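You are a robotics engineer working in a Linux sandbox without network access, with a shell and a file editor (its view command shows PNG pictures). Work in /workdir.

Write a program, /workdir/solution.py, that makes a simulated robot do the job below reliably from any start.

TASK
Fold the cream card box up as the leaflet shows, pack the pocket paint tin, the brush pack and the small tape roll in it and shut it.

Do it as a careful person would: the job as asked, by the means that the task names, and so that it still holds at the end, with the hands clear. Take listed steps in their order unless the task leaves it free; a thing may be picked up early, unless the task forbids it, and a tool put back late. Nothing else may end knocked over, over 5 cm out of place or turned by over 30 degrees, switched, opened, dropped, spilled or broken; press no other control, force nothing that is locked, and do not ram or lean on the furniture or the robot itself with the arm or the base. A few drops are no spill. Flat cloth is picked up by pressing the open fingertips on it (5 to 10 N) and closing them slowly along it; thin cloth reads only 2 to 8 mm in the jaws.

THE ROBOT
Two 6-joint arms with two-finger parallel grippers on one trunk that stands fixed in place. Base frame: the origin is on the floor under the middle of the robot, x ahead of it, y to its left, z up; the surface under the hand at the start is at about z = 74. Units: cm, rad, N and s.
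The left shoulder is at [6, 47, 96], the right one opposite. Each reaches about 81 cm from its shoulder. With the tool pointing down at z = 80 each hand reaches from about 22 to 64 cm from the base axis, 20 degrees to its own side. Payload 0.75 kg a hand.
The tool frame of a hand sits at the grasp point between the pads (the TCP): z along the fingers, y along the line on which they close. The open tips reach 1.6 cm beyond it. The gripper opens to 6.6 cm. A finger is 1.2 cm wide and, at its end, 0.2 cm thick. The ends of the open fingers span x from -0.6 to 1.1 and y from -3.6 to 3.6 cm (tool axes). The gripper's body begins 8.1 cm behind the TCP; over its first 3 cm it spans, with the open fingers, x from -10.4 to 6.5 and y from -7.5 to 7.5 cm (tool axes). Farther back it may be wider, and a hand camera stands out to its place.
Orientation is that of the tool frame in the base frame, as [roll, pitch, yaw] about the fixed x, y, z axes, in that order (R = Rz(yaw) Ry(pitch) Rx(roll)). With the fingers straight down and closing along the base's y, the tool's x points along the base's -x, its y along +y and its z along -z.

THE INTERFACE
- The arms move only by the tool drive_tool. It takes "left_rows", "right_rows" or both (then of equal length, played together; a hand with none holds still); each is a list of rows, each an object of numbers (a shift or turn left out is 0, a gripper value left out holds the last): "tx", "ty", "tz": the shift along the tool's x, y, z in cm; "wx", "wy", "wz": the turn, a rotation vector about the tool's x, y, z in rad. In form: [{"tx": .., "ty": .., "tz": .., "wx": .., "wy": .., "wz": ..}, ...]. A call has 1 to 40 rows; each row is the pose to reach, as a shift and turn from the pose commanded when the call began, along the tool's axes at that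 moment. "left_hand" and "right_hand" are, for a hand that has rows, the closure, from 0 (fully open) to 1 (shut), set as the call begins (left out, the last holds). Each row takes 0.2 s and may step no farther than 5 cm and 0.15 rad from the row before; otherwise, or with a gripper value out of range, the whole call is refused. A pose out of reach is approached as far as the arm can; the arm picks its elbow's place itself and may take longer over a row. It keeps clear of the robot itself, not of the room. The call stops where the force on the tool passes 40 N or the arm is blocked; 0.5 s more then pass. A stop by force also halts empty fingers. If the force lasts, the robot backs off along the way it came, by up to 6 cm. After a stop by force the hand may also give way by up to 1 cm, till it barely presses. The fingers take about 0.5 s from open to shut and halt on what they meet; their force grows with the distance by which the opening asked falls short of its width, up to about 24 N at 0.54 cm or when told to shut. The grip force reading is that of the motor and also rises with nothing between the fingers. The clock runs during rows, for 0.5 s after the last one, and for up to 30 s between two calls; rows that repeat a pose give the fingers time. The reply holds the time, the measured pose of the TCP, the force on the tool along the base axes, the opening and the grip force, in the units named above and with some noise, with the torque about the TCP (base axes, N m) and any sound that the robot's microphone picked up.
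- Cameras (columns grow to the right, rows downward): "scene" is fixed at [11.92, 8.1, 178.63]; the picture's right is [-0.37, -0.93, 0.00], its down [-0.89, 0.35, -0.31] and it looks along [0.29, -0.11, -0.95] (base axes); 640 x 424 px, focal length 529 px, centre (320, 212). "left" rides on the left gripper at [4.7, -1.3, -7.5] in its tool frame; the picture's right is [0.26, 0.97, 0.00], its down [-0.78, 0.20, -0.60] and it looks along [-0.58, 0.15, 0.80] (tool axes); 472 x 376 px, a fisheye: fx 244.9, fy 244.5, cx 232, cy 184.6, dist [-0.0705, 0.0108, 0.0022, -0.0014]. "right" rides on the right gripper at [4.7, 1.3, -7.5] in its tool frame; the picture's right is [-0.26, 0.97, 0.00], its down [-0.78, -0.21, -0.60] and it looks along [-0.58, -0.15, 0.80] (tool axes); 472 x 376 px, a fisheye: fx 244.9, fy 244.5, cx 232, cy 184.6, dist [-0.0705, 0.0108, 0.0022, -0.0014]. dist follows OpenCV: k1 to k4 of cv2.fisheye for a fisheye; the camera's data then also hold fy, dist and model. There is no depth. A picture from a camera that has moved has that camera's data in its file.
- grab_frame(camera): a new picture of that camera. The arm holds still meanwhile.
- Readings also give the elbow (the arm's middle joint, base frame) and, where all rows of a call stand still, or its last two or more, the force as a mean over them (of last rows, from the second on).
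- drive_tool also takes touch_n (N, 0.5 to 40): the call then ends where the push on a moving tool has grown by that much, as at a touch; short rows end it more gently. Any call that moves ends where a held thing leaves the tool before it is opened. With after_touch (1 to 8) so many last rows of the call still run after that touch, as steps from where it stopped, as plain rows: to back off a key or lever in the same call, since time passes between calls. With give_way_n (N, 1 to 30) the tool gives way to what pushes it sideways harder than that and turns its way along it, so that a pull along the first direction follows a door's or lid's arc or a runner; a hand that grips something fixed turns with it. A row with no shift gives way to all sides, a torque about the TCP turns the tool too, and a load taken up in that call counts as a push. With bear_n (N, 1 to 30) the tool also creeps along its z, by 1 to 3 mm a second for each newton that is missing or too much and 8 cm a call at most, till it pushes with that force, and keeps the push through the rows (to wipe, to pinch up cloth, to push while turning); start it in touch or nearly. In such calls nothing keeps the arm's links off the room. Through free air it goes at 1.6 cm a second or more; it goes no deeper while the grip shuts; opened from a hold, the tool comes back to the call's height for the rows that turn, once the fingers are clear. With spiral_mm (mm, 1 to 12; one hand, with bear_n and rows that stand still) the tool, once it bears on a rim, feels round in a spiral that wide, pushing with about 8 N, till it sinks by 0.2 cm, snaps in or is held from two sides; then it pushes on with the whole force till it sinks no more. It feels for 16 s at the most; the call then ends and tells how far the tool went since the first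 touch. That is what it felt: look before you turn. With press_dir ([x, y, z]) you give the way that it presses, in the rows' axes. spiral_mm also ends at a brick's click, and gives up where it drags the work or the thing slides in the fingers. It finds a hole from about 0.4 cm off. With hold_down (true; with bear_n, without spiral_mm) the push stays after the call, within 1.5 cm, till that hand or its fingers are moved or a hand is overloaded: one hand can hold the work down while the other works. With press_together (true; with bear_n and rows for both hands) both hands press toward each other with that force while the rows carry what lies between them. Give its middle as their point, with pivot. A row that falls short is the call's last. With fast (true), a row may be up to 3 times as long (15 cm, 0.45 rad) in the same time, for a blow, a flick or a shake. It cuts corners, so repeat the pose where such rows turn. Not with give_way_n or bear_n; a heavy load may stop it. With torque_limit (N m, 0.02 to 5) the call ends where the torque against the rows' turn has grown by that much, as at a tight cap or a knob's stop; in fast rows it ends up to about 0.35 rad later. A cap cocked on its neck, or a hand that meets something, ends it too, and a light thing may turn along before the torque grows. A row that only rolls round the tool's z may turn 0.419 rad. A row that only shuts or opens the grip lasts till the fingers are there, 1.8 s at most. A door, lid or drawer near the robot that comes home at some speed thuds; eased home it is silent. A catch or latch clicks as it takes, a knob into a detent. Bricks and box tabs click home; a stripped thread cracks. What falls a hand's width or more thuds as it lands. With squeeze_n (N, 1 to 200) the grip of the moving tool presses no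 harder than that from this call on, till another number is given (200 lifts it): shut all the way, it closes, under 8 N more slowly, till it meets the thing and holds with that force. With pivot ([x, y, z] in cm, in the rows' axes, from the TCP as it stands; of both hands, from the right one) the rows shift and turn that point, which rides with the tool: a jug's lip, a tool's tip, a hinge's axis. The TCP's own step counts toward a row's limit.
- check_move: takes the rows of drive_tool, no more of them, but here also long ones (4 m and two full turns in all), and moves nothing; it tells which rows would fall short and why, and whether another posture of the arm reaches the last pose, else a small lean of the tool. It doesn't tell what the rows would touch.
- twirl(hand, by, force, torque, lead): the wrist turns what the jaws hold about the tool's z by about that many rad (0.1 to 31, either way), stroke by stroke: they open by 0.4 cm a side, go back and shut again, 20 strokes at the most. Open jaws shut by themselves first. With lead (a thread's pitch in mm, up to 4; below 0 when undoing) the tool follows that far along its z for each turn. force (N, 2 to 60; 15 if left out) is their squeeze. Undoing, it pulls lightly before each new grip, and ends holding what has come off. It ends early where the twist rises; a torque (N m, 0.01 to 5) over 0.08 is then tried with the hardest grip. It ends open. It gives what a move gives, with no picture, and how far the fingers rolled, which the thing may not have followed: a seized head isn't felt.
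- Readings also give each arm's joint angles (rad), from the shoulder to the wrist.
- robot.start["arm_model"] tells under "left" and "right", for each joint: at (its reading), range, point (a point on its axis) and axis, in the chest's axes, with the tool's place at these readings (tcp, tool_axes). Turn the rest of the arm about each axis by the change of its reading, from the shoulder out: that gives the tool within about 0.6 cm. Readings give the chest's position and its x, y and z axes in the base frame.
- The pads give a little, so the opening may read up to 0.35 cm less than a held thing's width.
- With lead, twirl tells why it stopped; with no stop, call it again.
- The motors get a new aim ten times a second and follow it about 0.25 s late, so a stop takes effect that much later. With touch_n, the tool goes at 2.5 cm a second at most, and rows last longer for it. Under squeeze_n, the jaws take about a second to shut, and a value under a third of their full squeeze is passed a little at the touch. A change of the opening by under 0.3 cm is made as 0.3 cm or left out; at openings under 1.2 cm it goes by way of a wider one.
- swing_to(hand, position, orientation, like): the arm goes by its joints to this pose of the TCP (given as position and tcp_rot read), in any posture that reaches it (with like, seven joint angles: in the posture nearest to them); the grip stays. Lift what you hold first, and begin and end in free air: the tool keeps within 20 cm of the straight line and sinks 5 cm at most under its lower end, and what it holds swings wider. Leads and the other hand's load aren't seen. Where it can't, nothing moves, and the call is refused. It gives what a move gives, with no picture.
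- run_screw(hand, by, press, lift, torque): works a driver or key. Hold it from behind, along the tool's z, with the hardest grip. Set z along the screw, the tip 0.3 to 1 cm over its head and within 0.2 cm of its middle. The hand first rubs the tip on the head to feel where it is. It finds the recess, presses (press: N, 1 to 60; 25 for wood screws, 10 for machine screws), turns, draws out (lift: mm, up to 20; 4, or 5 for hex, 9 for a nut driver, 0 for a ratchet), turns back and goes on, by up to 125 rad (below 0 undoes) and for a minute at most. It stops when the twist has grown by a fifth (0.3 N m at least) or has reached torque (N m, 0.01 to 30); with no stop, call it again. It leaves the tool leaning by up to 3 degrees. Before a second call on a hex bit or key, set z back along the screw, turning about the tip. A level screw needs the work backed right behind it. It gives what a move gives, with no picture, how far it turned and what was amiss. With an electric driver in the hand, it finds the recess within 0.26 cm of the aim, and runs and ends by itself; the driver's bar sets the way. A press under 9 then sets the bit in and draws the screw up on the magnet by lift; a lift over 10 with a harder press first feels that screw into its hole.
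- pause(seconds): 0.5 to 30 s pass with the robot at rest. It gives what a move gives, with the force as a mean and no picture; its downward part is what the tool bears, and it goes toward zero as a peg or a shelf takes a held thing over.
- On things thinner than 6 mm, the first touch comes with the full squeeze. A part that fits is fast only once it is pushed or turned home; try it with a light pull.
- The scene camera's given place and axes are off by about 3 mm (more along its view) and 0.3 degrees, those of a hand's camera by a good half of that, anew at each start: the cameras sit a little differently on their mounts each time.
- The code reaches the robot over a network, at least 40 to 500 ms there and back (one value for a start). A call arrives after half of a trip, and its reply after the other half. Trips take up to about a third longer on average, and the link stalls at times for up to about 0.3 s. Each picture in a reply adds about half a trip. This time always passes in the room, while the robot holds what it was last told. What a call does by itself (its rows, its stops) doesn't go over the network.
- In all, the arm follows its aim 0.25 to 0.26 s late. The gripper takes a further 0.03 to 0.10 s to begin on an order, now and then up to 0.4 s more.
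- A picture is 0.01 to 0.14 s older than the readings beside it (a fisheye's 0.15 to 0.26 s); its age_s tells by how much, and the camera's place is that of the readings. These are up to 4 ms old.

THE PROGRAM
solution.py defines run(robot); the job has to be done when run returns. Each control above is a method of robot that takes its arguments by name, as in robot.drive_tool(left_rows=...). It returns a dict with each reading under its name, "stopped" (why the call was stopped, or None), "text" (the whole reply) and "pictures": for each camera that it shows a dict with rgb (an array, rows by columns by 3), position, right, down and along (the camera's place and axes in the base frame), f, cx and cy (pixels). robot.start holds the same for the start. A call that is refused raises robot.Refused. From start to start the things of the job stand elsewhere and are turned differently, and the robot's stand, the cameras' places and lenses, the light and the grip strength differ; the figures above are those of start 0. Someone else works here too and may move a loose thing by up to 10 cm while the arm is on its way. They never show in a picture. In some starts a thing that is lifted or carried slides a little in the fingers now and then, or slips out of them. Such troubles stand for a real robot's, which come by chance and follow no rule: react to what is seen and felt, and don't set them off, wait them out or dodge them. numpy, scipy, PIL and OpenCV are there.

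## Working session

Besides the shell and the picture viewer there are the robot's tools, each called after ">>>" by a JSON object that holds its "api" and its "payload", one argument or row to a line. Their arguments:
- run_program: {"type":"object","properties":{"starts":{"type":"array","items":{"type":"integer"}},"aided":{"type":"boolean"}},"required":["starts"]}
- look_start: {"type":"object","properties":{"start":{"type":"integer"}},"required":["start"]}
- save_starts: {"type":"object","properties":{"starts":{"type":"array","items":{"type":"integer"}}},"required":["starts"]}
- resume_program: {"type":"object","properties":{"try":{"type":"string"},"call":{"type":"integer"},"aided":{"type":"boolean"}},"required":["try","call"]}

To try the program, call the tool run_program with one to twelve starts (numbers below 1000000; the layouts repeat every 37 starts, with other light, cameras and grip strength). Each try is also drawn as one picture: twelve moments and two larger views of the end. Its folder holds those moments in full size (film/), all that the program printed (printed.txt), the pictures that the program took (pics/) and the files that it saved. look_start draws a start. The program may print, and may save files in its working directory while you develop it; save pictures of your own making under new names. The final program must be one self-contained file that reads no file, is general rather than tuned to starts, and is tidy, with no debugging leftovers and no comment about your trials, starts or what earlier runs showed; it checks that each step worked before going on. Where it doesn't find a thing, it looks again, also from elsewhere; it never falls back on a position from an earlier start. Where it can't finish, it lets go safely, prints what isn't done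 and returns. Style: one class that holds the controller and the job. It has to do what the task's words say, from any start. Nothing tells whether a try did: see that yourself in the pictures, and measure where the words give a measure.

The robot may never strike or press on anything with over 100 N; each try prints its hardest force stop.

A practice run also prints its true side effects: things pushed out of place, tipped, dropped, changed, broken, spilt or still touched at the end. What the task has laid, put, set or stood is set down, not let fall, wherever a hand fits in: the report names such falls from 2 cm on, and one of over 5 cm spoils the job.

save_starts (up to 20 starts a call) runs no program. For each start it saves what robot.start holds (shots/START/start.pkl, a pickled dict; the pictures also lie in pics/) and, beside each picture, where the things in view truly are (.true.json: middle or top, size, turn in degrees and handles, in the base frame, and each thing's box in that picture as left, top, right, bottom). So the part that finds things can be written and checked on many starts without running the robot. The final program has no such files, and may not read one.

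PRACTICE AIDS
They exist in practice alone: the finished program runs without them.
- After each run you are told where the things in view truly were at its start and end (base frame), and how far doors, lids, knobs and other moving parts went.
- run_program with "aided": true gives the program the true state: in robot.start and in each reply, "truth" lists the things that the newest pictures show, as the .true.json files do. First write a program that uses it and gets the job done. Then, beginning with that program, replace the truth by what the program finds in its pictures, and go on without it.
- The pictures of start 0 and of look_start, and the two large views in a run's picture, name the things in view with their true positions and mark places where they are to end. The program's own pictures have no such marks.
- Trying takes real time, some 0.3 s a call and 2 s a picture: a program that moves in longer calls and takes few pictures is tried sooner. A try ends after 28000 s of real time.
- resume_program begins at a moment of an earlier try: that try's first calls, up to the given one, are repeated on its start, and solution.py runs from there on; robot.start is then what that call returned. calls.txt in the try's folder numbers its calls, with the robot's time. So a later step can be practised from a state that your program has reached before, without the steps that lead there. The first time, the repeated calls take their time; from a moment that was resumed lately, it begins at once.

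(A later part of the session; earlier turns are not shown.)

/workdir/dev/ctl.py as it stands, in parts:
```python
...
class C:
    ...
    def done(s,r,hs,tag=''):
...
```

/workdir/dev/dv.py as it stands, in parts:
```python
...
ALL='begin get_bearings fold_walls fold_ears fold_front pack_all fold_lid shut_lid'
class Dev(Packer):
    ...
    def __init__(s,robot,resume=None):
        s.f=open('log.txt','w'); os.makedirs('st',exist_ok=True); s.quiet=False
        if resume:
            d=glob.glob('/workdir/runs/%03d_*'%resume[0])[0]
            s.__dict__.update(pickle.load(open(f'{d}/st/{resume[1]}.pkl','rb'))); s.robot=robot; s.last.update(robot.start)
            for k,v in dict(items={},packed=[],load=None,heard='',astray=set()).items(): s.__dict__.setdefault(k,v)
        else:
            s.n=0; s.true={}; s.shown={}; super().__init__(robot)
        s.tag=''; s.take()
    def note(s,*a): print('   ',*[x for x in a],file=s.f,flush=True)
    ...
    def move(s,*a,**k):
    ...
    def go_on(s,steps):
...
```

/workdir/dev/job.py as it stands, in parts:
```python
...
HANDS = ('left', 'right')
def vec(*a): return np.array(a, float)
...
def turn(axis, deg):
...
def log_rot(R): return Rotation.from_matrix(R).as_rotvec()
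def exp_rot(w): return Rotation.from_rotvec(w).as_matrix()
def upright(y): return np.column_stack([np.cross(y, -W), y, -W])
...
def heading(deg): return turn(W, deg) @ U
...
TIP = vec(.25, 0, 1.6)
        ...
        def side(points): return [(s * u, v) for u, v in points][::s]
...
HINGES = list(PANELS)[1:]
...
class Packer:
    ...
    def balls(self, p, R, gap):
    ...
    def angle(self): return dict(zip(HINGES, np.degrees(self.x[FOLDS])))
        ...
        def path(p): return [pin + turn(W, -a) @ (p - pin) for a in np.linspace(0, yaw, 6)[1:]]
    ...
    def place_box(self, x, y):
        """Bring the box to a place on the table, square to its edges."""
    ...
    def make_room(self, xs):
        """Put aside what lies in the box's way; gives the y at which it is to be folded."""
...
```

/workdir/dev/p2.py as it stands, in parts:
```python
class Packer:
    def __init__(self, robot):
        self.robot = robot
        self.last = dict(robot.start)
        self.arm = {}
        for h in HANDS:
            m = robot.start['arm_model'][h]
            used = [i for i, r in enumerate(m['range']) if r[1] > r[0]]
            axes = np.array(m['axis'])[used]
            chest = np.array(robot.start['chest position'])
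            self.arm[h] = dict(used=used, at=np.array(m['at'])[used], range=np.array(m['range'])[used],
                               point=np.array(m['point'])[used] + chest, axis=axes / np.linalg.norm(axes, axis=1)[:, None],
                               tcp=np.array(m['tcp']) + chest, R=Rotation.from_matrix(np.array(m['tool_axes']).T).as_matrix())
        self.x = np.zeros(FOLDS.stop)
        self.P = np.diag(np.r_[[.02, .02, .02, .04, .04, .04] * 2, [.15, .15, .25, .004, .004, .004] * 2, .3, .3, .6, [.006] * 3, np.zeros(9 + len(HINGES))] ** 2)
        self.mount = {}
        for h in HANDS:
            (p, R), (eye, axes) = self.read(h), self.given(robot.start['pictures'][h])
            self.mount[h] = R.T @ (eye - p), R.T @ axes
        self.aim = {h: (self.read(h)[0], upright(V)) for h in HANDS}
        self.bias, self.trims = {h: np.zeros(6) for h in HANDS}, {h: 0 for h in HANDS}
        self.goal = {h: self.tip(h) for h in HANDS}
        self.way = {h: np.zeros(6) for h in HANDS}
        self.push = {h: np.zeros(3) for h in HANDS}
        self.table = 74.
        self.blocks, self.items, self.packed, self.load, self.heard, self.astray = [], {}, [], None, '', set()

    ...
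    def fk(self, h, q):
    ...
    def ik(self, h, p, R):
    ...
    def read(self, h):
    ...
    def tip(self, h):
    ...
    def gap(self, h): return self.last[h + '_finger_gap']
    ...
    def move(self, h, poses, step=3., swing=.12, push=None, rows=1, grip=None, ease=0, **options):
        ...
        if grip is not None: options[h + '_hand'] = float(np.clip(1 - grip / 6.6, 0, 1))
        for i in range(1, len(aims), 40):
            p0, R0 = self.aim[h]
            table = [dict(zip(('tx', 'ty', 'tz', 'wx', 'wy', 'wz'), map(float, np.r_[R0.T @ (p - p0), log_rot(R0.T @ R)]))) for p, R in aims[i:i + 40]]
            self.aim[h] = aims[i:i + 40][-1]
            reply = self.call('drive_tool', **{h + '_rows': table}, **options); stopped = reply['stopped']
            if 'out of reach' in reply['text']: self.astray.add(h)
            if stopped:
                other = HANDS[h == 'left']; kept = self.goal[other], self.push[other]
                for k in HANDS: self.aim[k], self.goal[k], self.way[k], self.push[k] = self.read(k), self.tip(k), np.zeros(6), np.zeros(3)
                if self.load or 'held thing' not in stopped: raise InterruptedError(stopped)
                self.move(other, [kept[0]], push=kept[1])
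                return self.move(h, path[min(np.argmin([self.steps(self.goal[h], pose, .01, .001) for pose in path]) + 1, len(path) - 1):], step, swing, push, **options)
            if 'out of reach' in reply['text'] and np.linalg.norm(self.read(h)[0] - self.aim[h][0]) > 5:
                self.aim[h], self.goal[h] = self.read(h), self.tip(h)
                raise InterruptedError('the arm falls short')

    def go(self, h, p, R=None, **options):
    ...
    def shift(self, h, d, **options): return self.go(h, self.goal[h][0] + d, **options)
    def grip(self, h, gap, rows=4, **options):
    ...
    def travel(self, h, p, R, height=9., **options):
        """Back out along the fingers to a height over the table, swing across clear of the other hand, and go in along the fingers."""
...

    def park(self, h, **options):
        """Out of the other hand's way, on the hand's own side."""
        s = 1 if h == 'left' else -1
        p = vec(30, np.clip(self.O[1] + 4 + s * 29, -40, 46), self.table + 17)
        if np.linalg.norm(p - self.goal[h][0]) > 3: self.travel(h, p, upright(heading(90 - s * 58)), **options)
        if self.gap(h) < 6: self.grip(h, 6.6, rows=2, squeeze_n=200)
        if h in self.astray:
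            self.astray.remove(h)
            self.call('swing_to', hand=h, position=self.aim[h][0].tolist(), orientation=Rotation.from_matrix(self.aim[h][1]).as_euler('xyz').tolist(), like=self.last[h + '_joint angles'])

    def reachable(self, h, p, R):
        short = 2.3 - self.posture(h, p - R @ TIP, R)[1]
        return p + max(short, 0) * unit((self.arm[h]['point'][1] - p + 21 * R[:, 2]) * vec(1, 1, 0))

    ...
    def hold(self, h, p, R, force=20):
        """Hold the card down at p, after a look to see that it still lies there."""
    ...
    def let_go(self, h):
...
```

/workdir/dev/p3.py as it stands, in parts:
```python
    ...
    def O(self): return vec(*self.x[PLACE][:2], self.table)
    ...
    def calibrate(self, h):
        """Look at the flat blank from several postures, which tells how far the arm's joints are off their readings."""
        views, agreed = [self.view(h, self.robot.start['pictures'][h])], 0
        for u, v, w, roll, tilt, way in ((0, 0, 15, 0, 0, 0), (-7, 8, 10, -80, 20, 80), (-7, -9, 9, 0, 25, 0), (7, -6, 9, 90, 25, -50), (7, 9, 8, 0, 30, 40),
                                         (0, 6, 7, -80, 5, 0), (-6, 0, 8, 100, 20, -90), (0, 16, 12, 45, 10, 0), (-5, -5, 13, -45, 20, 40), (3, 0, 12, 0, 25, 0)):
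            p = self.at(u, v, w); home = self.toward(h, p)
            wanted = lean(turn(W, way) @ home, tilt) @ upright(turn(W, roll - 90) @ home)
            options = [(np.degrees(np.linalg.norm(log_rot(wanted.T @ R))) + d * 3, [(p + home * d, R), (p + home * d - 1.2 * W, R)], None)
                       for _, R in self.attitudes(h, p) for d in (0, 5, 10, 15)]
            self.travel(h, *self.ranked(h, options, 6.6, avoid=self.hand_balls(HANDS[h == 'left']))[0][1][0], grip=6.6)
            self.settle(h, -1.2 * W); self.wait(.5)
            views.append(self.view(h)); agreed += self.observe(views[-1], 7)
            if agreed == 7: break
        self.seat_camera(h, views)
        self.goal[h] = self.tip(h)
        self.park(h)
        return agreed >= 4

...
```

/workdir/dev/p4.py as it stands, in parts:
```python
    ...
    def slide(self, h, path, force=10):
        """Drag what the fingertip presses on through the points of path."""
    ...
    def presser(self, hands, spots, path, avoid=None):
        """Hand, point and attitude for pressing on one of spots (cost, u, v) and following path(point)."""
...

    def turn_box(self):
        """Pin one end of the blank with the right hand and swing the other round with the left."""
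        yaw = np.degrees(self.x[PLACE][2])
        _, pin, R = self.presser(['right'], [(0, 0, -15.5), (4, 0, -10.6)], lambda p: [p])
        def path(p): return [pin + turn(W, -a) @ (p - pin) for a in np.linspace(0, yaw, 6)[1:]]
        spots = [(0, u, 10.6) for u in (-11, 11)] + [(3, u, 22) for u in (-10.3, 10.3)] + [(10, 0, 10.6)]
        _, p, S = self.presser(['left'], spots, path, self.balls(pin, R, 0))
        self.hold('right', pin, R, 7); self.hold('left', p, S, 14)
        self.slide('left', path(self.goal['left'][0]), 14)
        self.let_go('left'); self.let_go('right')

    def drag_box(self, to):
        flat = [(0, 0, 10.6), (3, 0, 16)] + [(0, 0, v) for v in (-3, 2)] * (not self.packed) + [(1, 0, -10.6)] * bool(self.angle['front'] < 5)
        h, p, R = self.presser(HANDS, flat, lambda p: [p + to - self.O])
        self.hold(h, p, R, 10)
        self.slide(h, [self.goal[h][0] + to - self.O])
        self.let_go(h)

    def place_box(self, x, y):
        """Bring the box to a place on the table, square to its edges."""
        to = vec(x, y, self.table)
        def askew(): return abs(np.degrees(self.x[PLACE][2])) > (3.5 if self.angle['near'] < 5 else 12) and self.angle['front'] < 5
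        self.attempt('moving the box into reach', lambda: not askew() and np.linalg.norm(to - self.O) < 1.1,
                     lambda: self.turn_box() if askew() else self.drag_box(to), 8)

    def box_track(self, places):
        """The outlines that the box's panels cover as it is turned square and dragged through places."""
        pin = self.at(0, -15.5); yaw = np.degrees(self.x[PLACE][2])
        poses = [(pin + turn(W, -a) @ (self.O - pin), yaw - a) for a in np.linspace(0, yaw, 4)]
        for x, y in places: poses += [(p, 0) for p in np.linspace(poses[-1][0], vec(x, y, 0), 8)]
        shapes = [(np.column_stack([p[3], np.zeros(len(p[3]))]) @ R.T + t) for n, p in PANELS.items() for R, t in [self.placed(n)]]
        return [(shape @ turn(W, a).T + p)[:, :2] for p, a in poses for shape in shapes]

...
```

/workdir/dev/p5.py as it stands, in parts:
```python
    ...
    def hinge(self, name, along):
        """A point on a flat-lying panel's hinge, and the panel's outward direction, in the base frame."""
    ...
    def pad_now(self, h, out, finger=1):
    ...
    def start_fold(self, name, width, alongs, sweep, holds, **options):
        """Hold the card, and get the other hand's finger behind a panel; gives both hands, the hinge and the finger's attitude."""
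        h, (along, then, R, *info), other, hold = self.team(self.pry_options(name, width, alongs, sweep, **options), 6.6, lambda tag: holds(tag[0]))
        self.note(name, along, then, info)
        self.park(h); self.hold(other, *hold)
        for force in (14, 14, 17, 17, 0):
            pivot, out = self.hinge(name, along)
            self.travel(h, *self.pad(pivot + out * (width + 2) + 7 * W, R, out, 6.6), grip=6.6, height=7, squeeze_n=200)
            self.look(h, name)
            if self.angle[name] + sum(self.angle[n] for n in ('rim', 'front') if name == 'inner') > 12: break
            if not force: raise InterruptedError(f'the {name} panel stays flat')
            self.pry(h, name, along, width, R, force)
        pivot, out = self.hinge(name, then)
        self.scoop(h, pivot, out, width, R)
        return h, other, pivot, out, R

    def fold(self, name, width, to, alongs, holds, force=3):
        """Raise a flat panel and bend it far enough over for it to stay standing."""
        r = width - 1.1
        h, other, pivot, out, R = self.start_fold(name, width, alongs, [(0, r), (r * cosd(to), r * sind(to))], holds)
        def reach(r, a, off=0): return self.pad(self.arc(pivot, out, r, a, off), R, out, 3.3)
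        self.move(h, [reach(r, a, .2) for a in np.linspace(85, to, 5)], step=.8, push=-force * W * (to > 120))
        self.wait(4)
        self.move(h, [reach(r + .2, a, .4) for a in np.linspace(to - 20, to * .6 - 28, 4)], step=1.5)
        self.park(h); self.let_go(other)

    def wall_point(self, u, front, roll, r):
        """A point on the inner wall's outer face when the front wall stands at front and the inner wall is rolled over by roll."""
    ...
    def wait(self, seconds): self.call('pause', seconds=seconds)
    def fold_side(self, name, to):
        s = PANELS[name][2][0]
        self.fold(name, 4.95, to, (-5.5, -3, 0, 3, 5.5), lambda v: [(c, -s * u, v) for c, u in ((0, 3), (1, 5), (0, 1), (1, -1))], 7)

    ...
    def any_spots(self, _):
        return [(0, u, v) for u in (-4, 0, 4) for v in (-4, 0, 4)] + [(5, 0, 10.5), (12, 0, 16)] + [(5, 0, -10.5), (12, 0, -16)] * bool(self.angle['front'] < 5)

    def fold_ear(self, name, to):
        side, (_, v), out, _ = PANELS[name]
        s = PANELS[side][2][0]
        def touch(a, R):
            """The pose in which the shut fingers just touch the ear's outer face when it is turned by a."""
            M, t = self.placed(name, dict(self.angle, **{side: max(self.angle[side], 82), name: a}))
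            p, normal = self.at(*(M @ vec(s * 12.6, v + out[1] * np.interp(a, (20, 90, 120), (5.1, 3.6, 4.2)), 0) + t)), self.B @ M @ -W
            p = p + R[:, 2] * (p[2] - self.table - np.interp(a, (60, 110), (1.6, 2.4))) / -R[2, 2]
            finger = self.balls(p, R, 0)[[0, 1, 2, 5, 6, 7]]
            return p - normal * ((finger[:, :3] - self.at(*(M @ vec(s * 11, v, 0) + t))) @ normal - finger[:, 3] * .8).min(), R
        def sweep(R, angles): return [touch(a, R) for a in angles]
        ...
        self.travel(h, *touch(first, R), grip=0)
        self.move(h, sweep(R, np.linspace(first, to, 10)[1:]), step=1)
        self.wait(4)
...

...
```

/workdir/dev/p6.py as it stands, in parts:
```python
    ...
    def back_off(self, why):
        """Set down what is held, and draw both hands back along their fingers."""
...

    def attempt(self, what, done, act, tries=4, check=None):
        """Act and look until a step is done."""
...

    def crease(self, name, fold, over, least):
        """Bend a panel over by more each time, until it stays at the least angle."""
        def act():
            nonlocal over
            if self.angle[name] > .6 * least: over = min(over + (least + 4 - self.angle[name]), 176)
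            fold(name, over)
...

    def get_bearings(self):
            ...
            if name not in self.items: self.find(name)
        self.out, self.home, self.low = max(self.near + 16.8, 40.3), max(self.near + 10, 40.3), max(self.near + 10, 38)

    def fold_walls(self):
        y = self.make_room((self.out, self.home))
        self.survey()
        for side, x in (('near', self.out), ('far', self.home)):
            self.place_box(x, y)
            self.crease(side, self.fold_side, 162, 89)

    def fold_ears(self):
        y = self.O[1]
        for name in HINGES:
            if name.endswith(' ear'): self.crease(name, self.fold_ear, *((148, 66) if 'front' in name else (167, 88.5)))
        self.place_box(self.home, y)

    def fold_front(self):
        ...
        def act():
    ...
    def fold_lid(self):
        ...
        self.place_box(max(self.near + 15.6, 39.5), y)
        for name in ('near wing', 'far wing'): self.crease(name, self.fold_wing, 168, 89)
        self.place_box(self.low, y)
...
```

```bash
cd /workdir/dev; sed -i 's#d=$(ls -d /workdir/runs/${1:-\[0-9\]}\* | tail -1)#d=$(ls -d /workdir/runs/${1:-[0-9]}* | tail -1); [ -d /workdir/runs/$1 -a -n "$1" ] \&\& d=/workdir/runs/$1#' lq; ./lq 045_start13 80; ./lq 045_start3 68; grep SURVEY ../runs/045_start5/log.txt | grep " r " | cut -c1-80
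```

```text
/workdir/runs/045_start13
    STATE B=39.9,2,0/0/0
    == moving the box into reach
    presser 0
    STATE B=40.3,1,0.1/0/0
    == folding the near panel
    team right 12 19 ((5), 3) lean [0.12 0.39 0.91]
    near 3 -1 [10]
#117  r -9.8,3.2,2.3 e0.1,0.1,-0 F-14,1,-6 g6.6 | N=20 B=40.5,1.3,0/0/0
#118 wait | N=23 B=40.5,1.4,0/0/0
#119  r -8.9,3.3,3.9 e0.6,0.3,0.6 F-10,-2,-3 g6.6 | N=40 B=40.6,1.4,0/-1/0
#120 wait | N=45
#121  r -6.9,2.7,4.9 e1.7,-0.3,0.6 F-2,-2,-4 g6.6 | N=22
#128  r -12.7,-0.9,1.2 e0.2,0.1,0.1 F-1,-1,4 g3.3 | N=20
#129  r -9.4,-0.7,3.6 e-0.5,0.3,0.3 F-7,-1,-4 g3.4 | N=61
#130  r -4.4,-0.8,2.4 e-1,0.2,0.6 F-18,-21,24 g3.5 | N=146 nf=-22 nb=-22
#131 wait | N=159 nf=-74 nb=-74 B=40.5,1.5,0/-1/0
#132  r -8.6,-0.9,4 e0.2,0.1,0.1 F6,12,-4 g3.3 | N=92 nf=-39 nb=-39
#135  l 4.8,2.9,1.7 e0,0.3,0.2 F3,-2,-5 g0 | N=91 B=40.4,1.5,0.1/-1/0
    STATE N=91 nf=-39 nb=-39 B=40.4,1.5,0.1/-1/0
    == folding the far panel
    team right 40 12 ((-3), -3) lean [-0.12  0.17  0.98]
    far -3 -5.5 [38]
#157  r 9,-3.8,2.7 e-0.7,-0.5,0 F28,8,-3 g6.6 | F=21 B=39.6,1.3,0/-2/0
#158 wait | F=22 B=39.5,1.3,0/-2/0
#159  r 8.6,-3.7,3.5 e-0.6,-0.4,-0.1 F22,6,-4 g6.6 | F=31
#161  r 6.7,-2.5,4.2 e-1.7,0.7,-0.3 F13,10,-5 g6.6 | F=12
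#168  r 9.6,-5.5,4.2 e0.7,0,0.9 F17,9,-4 g3.4 | F=57
#169  r 4.7,-5.6,2.8 e1.3,-0.1,1.1 F6,0,17 g3.3 | F=140 ff=-8 fb=-8
#170 wait | F=146 ff=-26 fb=-26
#171  r 8.9,-5.5,4 e0.1,0.1,-0 F-11,-8,3 g3.3 | F=84 ff=-10 fb=-10
    STATE N=91 nf=-39 nb=-39 F=84 ff=-10 fb=-10 B=39.8,1.4,0.1/-2/0
    == folding the far panel
    team right 30 13 ((-3), -3) lean [-0.12  0.17  0.98]
    far -3 -5.5 [38]
#192  r 13.1,-5.6,1.2 e0.1,-0.1,0.2 F-12,-8,5 g3.3 | F=85 ff=-2
#193  r 9.8,-6.2,3.2 e0.9,-0.7,-0.1 F19,5,-6 g3.2 | fr=-3 bk=1 rim=1 F=109 in=1 ff=11 B=39.8,1.4,0.1/-2/1
#194  r 4.6,-5.6,2.3 e1.3,-0.1,1.2 F9,1,20 g3.3 | fr=1 bk=0 F=144 ff=-19 fb=-20 B=39.7,1.3,0/-2/0
#195 wait | F=147 ff=-30 fb=-30
#196  r 8.5,-5.5,4.2 e0,0,0.1 F-11,-7,2 g3.3 | F=87 ff=-13 fb=-14
    STATE N=91 fr=1 nf=-39 nb=-39 rim=1 F=87 in=1 ff=-13 fb=-14 B=39.6,1.7,0.1/-2/0
    == folding the far panel
    team right 30 11 ((-3), -3) lean [-0.12  0.17  0.98]
    far -3 -5.5 [38]
#217  r 13.2,-5.5,1.2 e0.3,0,0.2 F-6,-4,3 g3.3 | ff=-10
#218  r 9.7,-6.1,3.2 e0.8,-0.6,-0.2 F18,8,-7 g3.2 | fr=-2 rim=0 F=108 ff=11 B=39.6,1.6,0.1/-2/1
#219  r 4.7,-5.6,2.2 e1.6,-0.1,1.3 F8,-0,18 g3.3 | fr=1 rim=1 F=144 ff=-19 fb=-21 B=39.5,1.7,0/-3/0
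#220 wait | F=147 ff=-28 fb=-29
#221  r 8.2,-5.5,4.2 e-0.1,-0,-0 F-10,-8,4 g3.3 | F=88 ff=-11 fb=-14
#222  r -8.7,-25.4,17.2 e0.1,-0.1,0.2 F5,6,-1 g3.3 | F=87
    STATE N=91 fr=1 nf=-39 nb=-39 rim=1 F=87 in=1 ff=-11 fb=-14 B=39.3,2,0.1/-3/0
    == folding the far panel
    team right 27 12 ((-3), -3) lean [-0.12  0.17  0.98]
    far -3 -5.5 [38]
#242  r 13.2,-5.7,1.2 e0.2,-0.2,0.1 F-12,-8,5 g3.3 | ff=-8
#243  r 9.7,-6.2,3.3 e0.8,-0.7,-0.1 F19,7,-8 g3.2 | fr=-2 bk=1 rim=0 F=109 ff=11 B=39.2,2.2,0.1/-3/1
#244  r 4.9,-5.6,2.1 e1.7,-0.1,1.3 F7,-2,19 g3.3 | fr=0 bk=0 rim=1 F=143 ff=-18 fb=-20 B=39.1,2.2,0/-4/0
#245 wait | F=147 ff=-28 fb=-28 B=39,2.2,0/-4/0
#246  r 8.3,-5.6,4.3 e0,-0.1,0.1 F-10,-7,2 g3.3 | F=88 ff=-10 fb=-14
#247  r -7.7,-25.4,17.2 e0.2,0,0.2 F6,7,-2 g3.3 | F=87
    STATE N=91 nf=-39 nb=-39 rim=1 F=87 in=1 ff=-10 fb=-14 B=39,2.4,0.1/-4/0
    FAILED folding the far panel
/workdir/runs/045_start3
    ##### get_bearings 68
    STATE B=38.8,17.7,0/36/0
    table [ 20.8 -22.   60.  -16.8]
    table [ 20.4 -22.   59.2 -16.8]
    fit paint tin right [ 63.19 -13.49 184.85  -0.83] 0.33 36
    fit paint tin right [ 63.8  -13.57 177.59  -0.44] 0.15 36
    fit paint tin right [ 63.15 -13.57   3.82  -0.8 ] 0.33 36
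    fit paint tin right [ 63.84 -13.53 177.63  -0.46] 0.14 36
    spot paint tin right [ 64.3 -13.4 178.5] err [-0.   0.7] 0 tilt 0
    ##### fold_walls 89
    room 3 [('brush pack', array([ 49.9, -19.5,   0. ])), ('tape roll', array([ 27.4, -15.5,   0. ]))]
    grasp brush pack 0 [ 0.  0. -1.] 12
    spot brush pack right [ 34.5  -5.6 -10.9] err [0.5 0. ] 0 tilt 0
    spot brush pack right [ 49.1 -19.4   0.8] err [-0.2  0.3] 2 tilt 0
    fit paint tin right [ 63.74 -13.6  176.55  -0.47] 0.11 36
    room 4 [('tape roll', array([ 27.4, -15.5,   0. ]))]
    grasp tape roll 0 [ 0.  0. -1.] 0
    spot brush pack right [ 48.8 -19.8   1.3] err [-0.5 -0.1] 2 tilt 0
    fit paint tin right [ 62.56 -13.59   6.52  -1.15] 0.38 36
    spot tape roll right [ 27.4 -15.6   0. ] err [ 0.  -0.3]  tilt 0
    room 4 []
    STATE B=38.8,17.7,0/36/0
    == moving the box into reach
    presser 20
    presser 3
    STATE B=47.1,20.4,0.1/3/0
    == moving the box into reach
    presser 0
    STATE B=40.4,5,0.1/1/0
    == folding the near panel
    team right 8 19 ((5), 0) lean [0.12 0.39 0.91]
    near 0 -4 [10]
#186  r -9.1,-0.1,1.7 e0.4,-0.2,-0.6 F-15,-1,-8 g6.6 | N=14 B=41.4,5.1,0/3/0
#187 wait | N=16 B=41.4,5.1,0/2/0
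#188  r -8.5,-0,3.2 e0.6,-0.1,-0.1 F-11,-2,-5 g6.6 | N=32 B=41.4,5.2,0/2/0
#189 wait | N=36 B=41.5,5.2,0/2/0
#190  r -6.5,-0.4,4.5 e1.7,-0.5,0.2 F0,-1,-4 g6.6 | N=16
#197  r -9.9,-3.4,3.4 e-1,0.6,0 F-15,-11,5 g3.4 | N=53
#198  r -4.6,-3.7,2.2 e-1.2,0.3,0.5 F-22,-20,24 g3.5 | N=143 nb=-16 nf=-16
#199 wait | N=158 nb=-68 nf=-69
#200  r -8.7,-4,3.8 e0.1,0.1,-0.2 F8,12,-4 g3.3 | N=89 nb=-33 nf=-33
#203  l 3.9,-0.3,1.3 e0,-0,-0.1 F-1,1,-5 g0 | N=88 B=40.9,5.1,0/2/0
    STATE N=88 nb=-33 nf=-33 B=40.9,5.1,0/2/0
    == folding the near panel
    team right 0 19 ((5), 0) lean [0.13 0.39 0.91]
    near 0 -4 [10]
#222  r -9,-4,3.3 e-0.1,-0,-0.1 F-6,-8,1 g3.3 | N=116
#223  r -4.1,-4,1.6 e-0.8,0,0.1 F-14,-17,20 g3.4 | N=160 nb=-73 nf=-73 B=40.9,5.3,0/2/0
#224 wait | nb=-77 nf=-77 B=40.9,5.4,0/2/0
#225  r -8.7,-4,3.9 e-0,0,-0.1 F7,12,-4 g3.3 | N=95 nb=-42 nf=-42
    STATE N=95 nb=-42 nf=-42 B=40.8,5.5,0.1/2/0
    == moving the box into reach
    presser 0
    STATE N=95 nb=-42 nf=-42 B=40.8,4,0.1/3/0
    == folding the far panel
    team left 30 17 ((-5), 3) lean [-0.11 -0.18  0.98]
    far 3 5.5 [20]
#259  r -5,3,0.4 e-0,0,0 F-6,-8,7 g0 | N=94 B=40.8,4,0/3/0
#268  l 9.1,3.9,2.3 e-0.5,0.6,-0.2 F23,-4,-5 g6.6 | F=18 B=39.8,4.3,0/4/0
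#269 wait | F=19
#270  l 8.7,3.8,3.2 e-0.4,0.5,-0.3 F22,-5,-3 g6.6 | F=29
#272  l 6.5,2.6,4 e-1.7,-0.7,-0.4 F12,-9,-3 g6.6 | F=12
#281  l 10.2,3.2,0.7 e-0.3,0.1,0 F17,-1,10 g6.6 | F=11
#282  l 9,3.3,3.2 e-0.8,0.1,0.7 F21,-5,1 g6.6 | F=42
#283 wait | F=54
#284  l 7.1,2.5,2.5 e-2.3,-0.6,-0.8 F16,-12,-6 g6.6 | F=64
#285 wait | F=65
#286  l 7,2.7,3.5 e-1.5,-0.4,-0.9 F13,-11,-7 g6.6 | F=69
#288  l 11.2,3.2,3.6 e0,-0,-0.1 F-12,9,1 g6.6 | F=38
#292  l 13.1,5.5,1.4 e0.2,-0.1,0.3 F3,-2,5 g3.3 | F=20
#293  l 8.8,5.4,3.2 e-0.1,-0.2,-0.1 F13,-9,-4 g3.3 | F=67
#294  l 4.6,5.8,2.6 e1.2,0.2,0.9 F11,-2,18 g3.3 | F=143 fb=-15 ff=-15
#295 wait | F=148 fb=-32 ff=-32
#296  l 8.8,5.5,3.8 e-0.1,-0,-0.2 F-7,5,2 g3.3 | F=85 fb=-13 ff=-13
    STATE N=94 nb=-42 nf=-42 F=85 fb=-13 ff=-13 B=40.1,4,0.1/4/0
    == folding the far panel
    team left 17 16 ((-5), 3) lean [-0.11 -0.18  0.98]
    far 3 5.5 [20]
#312  r -5.1,2.9,0.4 e-0.1,-0.1,-0 F-2,-2,10 g0 | N=93 B=40.1,4,0/4/0
#318  l 9,5.6,3.2 e0.1,0.1,-0.1 F13,-8,-3 g3.2 | F=120 fb=-9 B=40.1,4.1,0/4/0
#319  l 4.4,5.6,2.3 e1.2,0.1,1.1 F7,-0,22 g3.3 | F=148 fb=-29 ff=-30
#320 wait | F=158 fb=-65 ff=-70 B=40.1,4,0/4/0
#321  l 8.5,5.5,4.1 e0,-0,-0.1 F-10,7,1 g3.3 | F=92 fb=-34 ff=-36 B=40.1,4.1,0/4/0
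    STATE N=93 nb=-42 nf=-42 F=92 fb=-34 ff=-36 B=39.9,3.7,0.1/4/0
    ##### fold_ears 330
    == folding the near front ear panel
    team right 0 10 (0, 10.5) lean [0. 0. 1.]
    near front ear [[-0.79, 0.61, 0], [0, 0, -1]]
#340  r -4,-11.4,1.5 e0,-5.8,-0.8 F7,6,2 g0 | N=100 nf=42 bk=2 fr=-8 rim=4 in=2 B=41.5,4.8,0.3/9/2 stopped in row 22 (right hand): the force on the tool passed its limit 
    BACK OFF stopped in row 22 (right hand): the force on the tool passed its limit at 40 N (the readings are from after the stop); the commanded pose is now the measured
#341  r -3.9,-10.8,9.8 e0,0.5,1.3 F0,-1,-6 g0 | N=95 nf=7 bk=1 fr=-4 rim=1 in=1 B=41.5,4.8,0.2/10/1
    STATE N=95 nb=-42 nf=7 bk=1 fr=-4 rim=1 F=92 in=1 fb=-34 ff=-36 B=41.5,4.8,0.2/10/1
    == folding the near front ear panel
    team right 0 7 (0, 10.5) lean [0. 0. 1.]
    near front ear [[-0.69, 0.73, 0], [0, 0, -1]]
#362  r -2.8,-10.5,3.1 e1,-4.8,0.9 F11,8,1 g0 | N=94 nf=52 fr=-3 rim=2 B=43.1,6.5,0.1/17/1 stopped in row 15 (right hand): the force on the tool passed its limit at 40 N 
    BACK OFF stopped in row 15 (right hand): the force on the tool passed its limit at 40 N (the readings are from after the stop); the commanded pose is now the measured
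#363  r -2.7,-9.9,11.8 e0.1,0.5,1.7 F-1,-0,-5 g0 | nf=15 fr=-4 rim=1 B=43.4,6.8,0.2/18/1
    STATE N=94 nb=-42 nf=15 bk=1 fr=-4 rim=1 F=92 in=1 fb=-34 ff=-36 B=43.4,6.8,0.2/18/1
    == folding the near front ear panel
    team right 7 4 (4, 4) lean [0. 0. 1.]
    near front ear [[-0.54, 0.84, -0], [0.17, 0.11, -0.98]]
#380  l 3.9,3.7,0.4 e-0.1,-0.3,0.1 F3,-4,14 g0 | bk=0 fr=-0 B=43.4,6.8,0/18/0
#384  r -2.6,-10.2,3.6 e1,-4.7,1.3 F10,5,0 g0 | N=98 nf=28 bk=1 fr=-5 in=2 ff=-27 B=45.3,9.9,0.2/23/1 stopped in row 14 (right hand): the force on the tool passed its lim
    BACK OFF stopped in row 14 (right hand): the force on the tool passed its limit at 40 N (the readings are from after the stop); the commanded pose is now the measured
#385  r -2.9,-10.3,11.9 e0.2,0.1,1.3 F-1,-1,-6 g0 | N=95 nf=15 B=45.4,9.9,0.3/23/1
    STATE N=95 nb=-42 nf=15 bk=1 fr=-5 rim=1 F=92 in=2 fb=-34 ff=-27 B=45.4,9.9,0.3/23/1
    == folding the near front ear panel
    team right 16 0 (4, 4) lean [0. 0. 1.]
    near front ear [[-0.45, 0.89, -0], [0.36, 0.18, -0.91]]
#402  l 4.1,3.7,0.4 e0.1,-0.3,0.1 F-5,11,7 g0 | fr=-2 ff=-23 B=45.4,9.9,0.1/23/1
#403  l 4.2,3.6,0.4 e0.2,-0.4,0.1 F0,-1,18 g0 | bk=0 fr=-0 ff=-21 B=45.5,9.8,0/23/0
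#404  r -8.8,-12,3.3 e0.5,0.3,1.6 F-9,-5,4 g0 | in=1
#406  r -2.5,-5.4,4 e0.4,0.1,1.8 F-14,-8,2 g0 | N=92 nf=113 rim=0 B=45.5,9.9,0/23/0
#407 wait | N=91
#408  r -3.8,-9.9,3.3 e0.4,0.4,1.6 F14,6,-4 g0 | nf=70
#409  r -23.6,-17.2,18.1 e0.3,-0.3,1.1 F10,5,-1 g0 | nf=65
#411  l 4,4,1.2 e-0,-0,-0.1 F1,-3,-4 g0 | fr=-2 ff=-28 B=45.1,10.1,0.1/23/1
    STATE N=91 nb=-42 nf=65 fr=-2 F=92 in=1 fb=-34 ff=-28 B=45.1,10.1,0.1/23/1
    FAILED folding the near front ear panel
#75 SURVEY r -24.7,-16.1,17.0 e-0.1,-0.0,-0.0 F-8,-5,-1 g6.6 | 
#108 SURVEY r -24.4,-16.1,17.0 e0.1,0.1,0.0 F10,7,-0 g6.6 | 
#134 SURVEY r -24.5,-16.2,17.0 e0.0,-0.0,0.0 F9,5,-1 g0.0 | 
#163 SURVEY r -22.5,-23.4,17.1 e-0.0,0.1,0.1 F7,8,-0 g0.0 | 
#281 SURVEY r -16.0,-24.0,17.8 e0.1,-0.0,0.8 F5,8,-1 g4.5 | 
```

```bash
cd /workdir/dev; python3 - <<'E'
def sub(f,*pairs):
    s=open(f).read()
    for a,b in zip(pairs[::2],pairs[1::2]):
        assert s.count(a)==1,(f,a,s.count(a)); s=s.replace(a,b)
    open(f,'w').write(s)
open('ed.py','w').write('''def sub(f,*pairs):
    s=open(f).read()
    for a,b in zip(pairs[::2],pairs[1::2]):
        assert s.count(a)==1,(f,a,s.count(a)); s=s.replace(a,b)
    open(f,'w').write(s)
def between(f,a,b,new):
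    s=open(f).read(); i=s.index(a); j=s.index(b,i+1) if b else len(s); open(f,'w').write(s[:i]+new+s[j:])
''')
from ed import between
between('p2.py',"    def park(","    def reachable(",'''    def park(self, h):
        """Out of the other hand's way, on the hand's own side."""
        s = 1 if h == 'left' else -1
        p = vec(30, np.clip(self.O[1] + 4 + s * 29, -40, 46), self.table + 17)
        if h in self.astray: self.gauge(h)
        if np.linalg.norm(p - self.goal[h][0]) > 3: self.travel(h, p, upright(heading(90 - s * 58)))
        if self.gap(h) < 6: self.grip(h, 6.6, rows=2, squeeze_n=200)

    def gauge(self, h):
        """A stop shifts the commanded pose; the same approach to the same pose as before the first stop tells by how much."""
        s = 1 if h == 'left' else -1
        p, R = vec(30, 4 + s * 30, self.table + 20), upright(heading(90 - s * 58))
        start, turned, _ = self.fk(h, self.ik(h, p - R @ TIP, R) - .07)
        self.travel(h, start + turned @ TIP, turned)
        self.go(h, p, R, rows=5, ease=2); self.wait(.5)
        (p, R), (aim, axes) = self.read(h), self.aim[h]
        change = np.r_[p - aim, log_rot(R @ axes.T)]; change -= self.norm.setdefault(h, change.copy())
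        self.note('gauge', h, change * [1, 1, 1, 57, 57, 57])
        self.aim[h] = aim + change[:3], exp_rot(change[3:]) @ axes
        self.astray.discard(h)

''')
sub('p2.py',"self.heard, self.astray = [], {}, [], None, '', set()","self.heard, self.astray, self.norm = [], {}, [], None, '', set(), {}",
"                other = HANDS[h == 'left']; kept","                self.astray.update(HANDS)\n                other = HANDS[h == 'left']; kept")
sub('p3.py',"""        self.goal[h] = self.tip(h)
        self.park(h)
""","""        self.goal[h] = self.tip(h)
        self.gauge(h); self.park(h)
""")
sub('dv.py',"astray=set()","astray=set(),norm={}")
sub('p5.py',"""        self.park(h); self.hold(other, *hold)
        for force in""","""        self.park(h); self.hold(other, *hold)
        self.shift(other, 0, push=-20 * W + 6 * self.hinge(name, along)[1])
        for force in""",
"""        self.move(h, [reach(r, a, .2) for a in np.linspace(85, to, 5)], step=.8, push=-force * W * (to > 120))
        self.wait(4)
""","""        self.move(h, [reach(r, a, .2) for a in np.linspace(85, min(to, 144), 5)], step=.8, push=-3 * W * (to > 120))
        for _ in range(8):
            self.wait(2)
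            d = self.pad_now(h, out) - pivot; bent = np.degrees(np.arctan2(d[2], d @ out)) % 360 + 4
            self.note('bent', round(bent))
            if bent > to - 2: break
            self.move(h, [reach(r, min(bent + 12, to + 4), .2)], step=.4, rows=2, push=-force * W * (to > 120))
        self.wait(2)
""",
"""        self.park(h); self.let_go(other)

    def wall_point""","""        self.park(h); self.let_go(other)

    def wall_point""",
"""np.interp(a, (20, 90, 120), (5.1, 3.6, 4.2))""","4.2",
"""np.interp(a, (60, 110), (1.6, 2.4))""","np.interp(a, (0, 90, 160), (.9, 3, 1.4))",
"[(5, 0, 10.5), (12, 0, 16)] + [(5, 0, -10.5), (12, 0, -16)]","[(14, 0, 10.5), (25, 0, 16)] + [(14, 0, -10.5), (25, 0, -16)]",
"for c, u in ((0, 3), (1, 5), (0, 1), (1, -1))], 7)","for c, u in ((0, 3), (1, 5), (0, 1), (1, -1))], 8)",
"""        self.move(h, sweep(R, np.linspace(first, to, 10)[1:]), step=1)""","""        self.move(h, sweep(R, np.linspace(first, to, 14)[1:]), step=1)""")
sub('p6.py',"self.out, self.home, self.low = max(self.near + 16.8, 40.3), max(self.near + 10, 40.3), max(self.near + 10, 38)","self.out, self.home, self.low = max(self.near + 16.8, 40.3), max(self.near + 10, 40), max(self.near + 10, 38)",
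"self.make_room((self.out, self.home))","self.make_room((self.low, self.out, self.home))",
"(('near', self.out), ('far', self.home))","(('far', self.low), ('near', self.out))",
"self.crease(side, self.fold_side, 162, 89)","self.crease(side, self.fold_side, 157, 88)",
"""        y = self.O[1]
        for name in HINGES:""","""        y = self.O[1]
        self.place_box(self.home, y)
        for name in HINGES:""",
"""(167, 88.5)))
        self.place_box(self.home, y)
""","""(167, 88.5)))
        self.place_box(self.low, y)
""",
"self.fold_wing, 168, 89","self.fold_wing, 160, 89")
E
./mk; cat > ../solution.py <<'E'
import sys; sys.path.insert(0,'/workdir/dev')
from dv import *
def run(robot):
    c=Dev(robot); c.digits=0; c.go_on(ALL)
E
grep -n "def let_go" -A3 p2.py
```

```text
279:    def let_go(self, h):
280-        self.shift(h, 1. * W, step=.3)
281-
282-    def note(self, *a): pass
```

```bash
cd /workdir/dev; python3 - <<'E'
from ed import *
between('p4.py',"    def place_box(","    def box_track(",'''    def place_box(self, x, y, slack=1.1):
        """Bring the box to a place on the table, square to its edges."""
        self.place = x, y; to = vec(x, y, self.table)
        def askew(): return abs(np.degrees(self.x[PLACE][2])) > (3.5 if self.angle['far'] < 5 else 9) * slack**.5
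        for _ in range(8):
            if not askew() and np.linalg.norm(to - self.O) < slack: return
            self.step('moving the box into reach', self.turn_box if askew() else lambda: self.drag_box(to))
        if np.linalg.norm(to - self.O) > 3: raise RuntimeError('moving the box into reach')

''')
between('p4.py',"    def turn_box(","    def drag_box(",'''    def turn_box(self):
        """Pin one end of the box with the right hand and swing the other round with the left."""
        yaw = np.degrees(self.x[PLACE][2])
        pins = [(0, 0, -15.5), (4, 0, -10.6)] if self.angle['front'] + abs(self.angle['inner']) < 8 else [(0, 0, 10.6)] if self.packed else [(0, 0, -3), (2, 0, 0)]
        _, pin, R = self.presser(['right'], pins, lambda p: [p])
        def path(p): return [pin + turn(W, -a) @ (p - pin) for a in np.linspace(0, yaw, 6)[1:]]
        spots = [(0, u, 10.6) for u in (-11, 11) if self.angle['far'] + self.angle['near'] < 5] + [(3, u, 25) for u in (-6, 0, 6)] + [(10, 0, 10.6)] * (pins[0][2] < -10)
        _, p, S = self.presser(['left'], spots, path, self.balls(pin, R, 0))
        self.hold('right', pin, R, 7); self.hold('left', p, S, 14)
        self.slide('left', path(self.goal['left'][0]), 14)
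        self.let_go('left'); self.let_go('right')

''')
between('p6.py',"    def attempt(","    def crease(",'''    def step(self, what, act, check=None):
        self.note('==', what)
        try: act()
        except InterruptedError as why: self.back_off(why)
        (check or self.survey)()

    def attempt(self, what, done, act, tries=4, check=None):
        """Act and look until a step is done."""
        for _ in range(tries):
            if done(): return
            self.place_box(*self.place, 2.2)
            self.step(what, act, check)
        if not done(): raise RuntimeError(what)

''')
sub('p6.py',"if self.angle[name] > .6 * least","if self.angle[name] > .6 * least")
sub('p4.py',"[(1, 0, -10.6)] * bool(self.angle['front'] < 5)","[(1, 0, -10.6)] * bool(self.angle['front'] < 5)")
E
./mk
```

```text
(no output)
```

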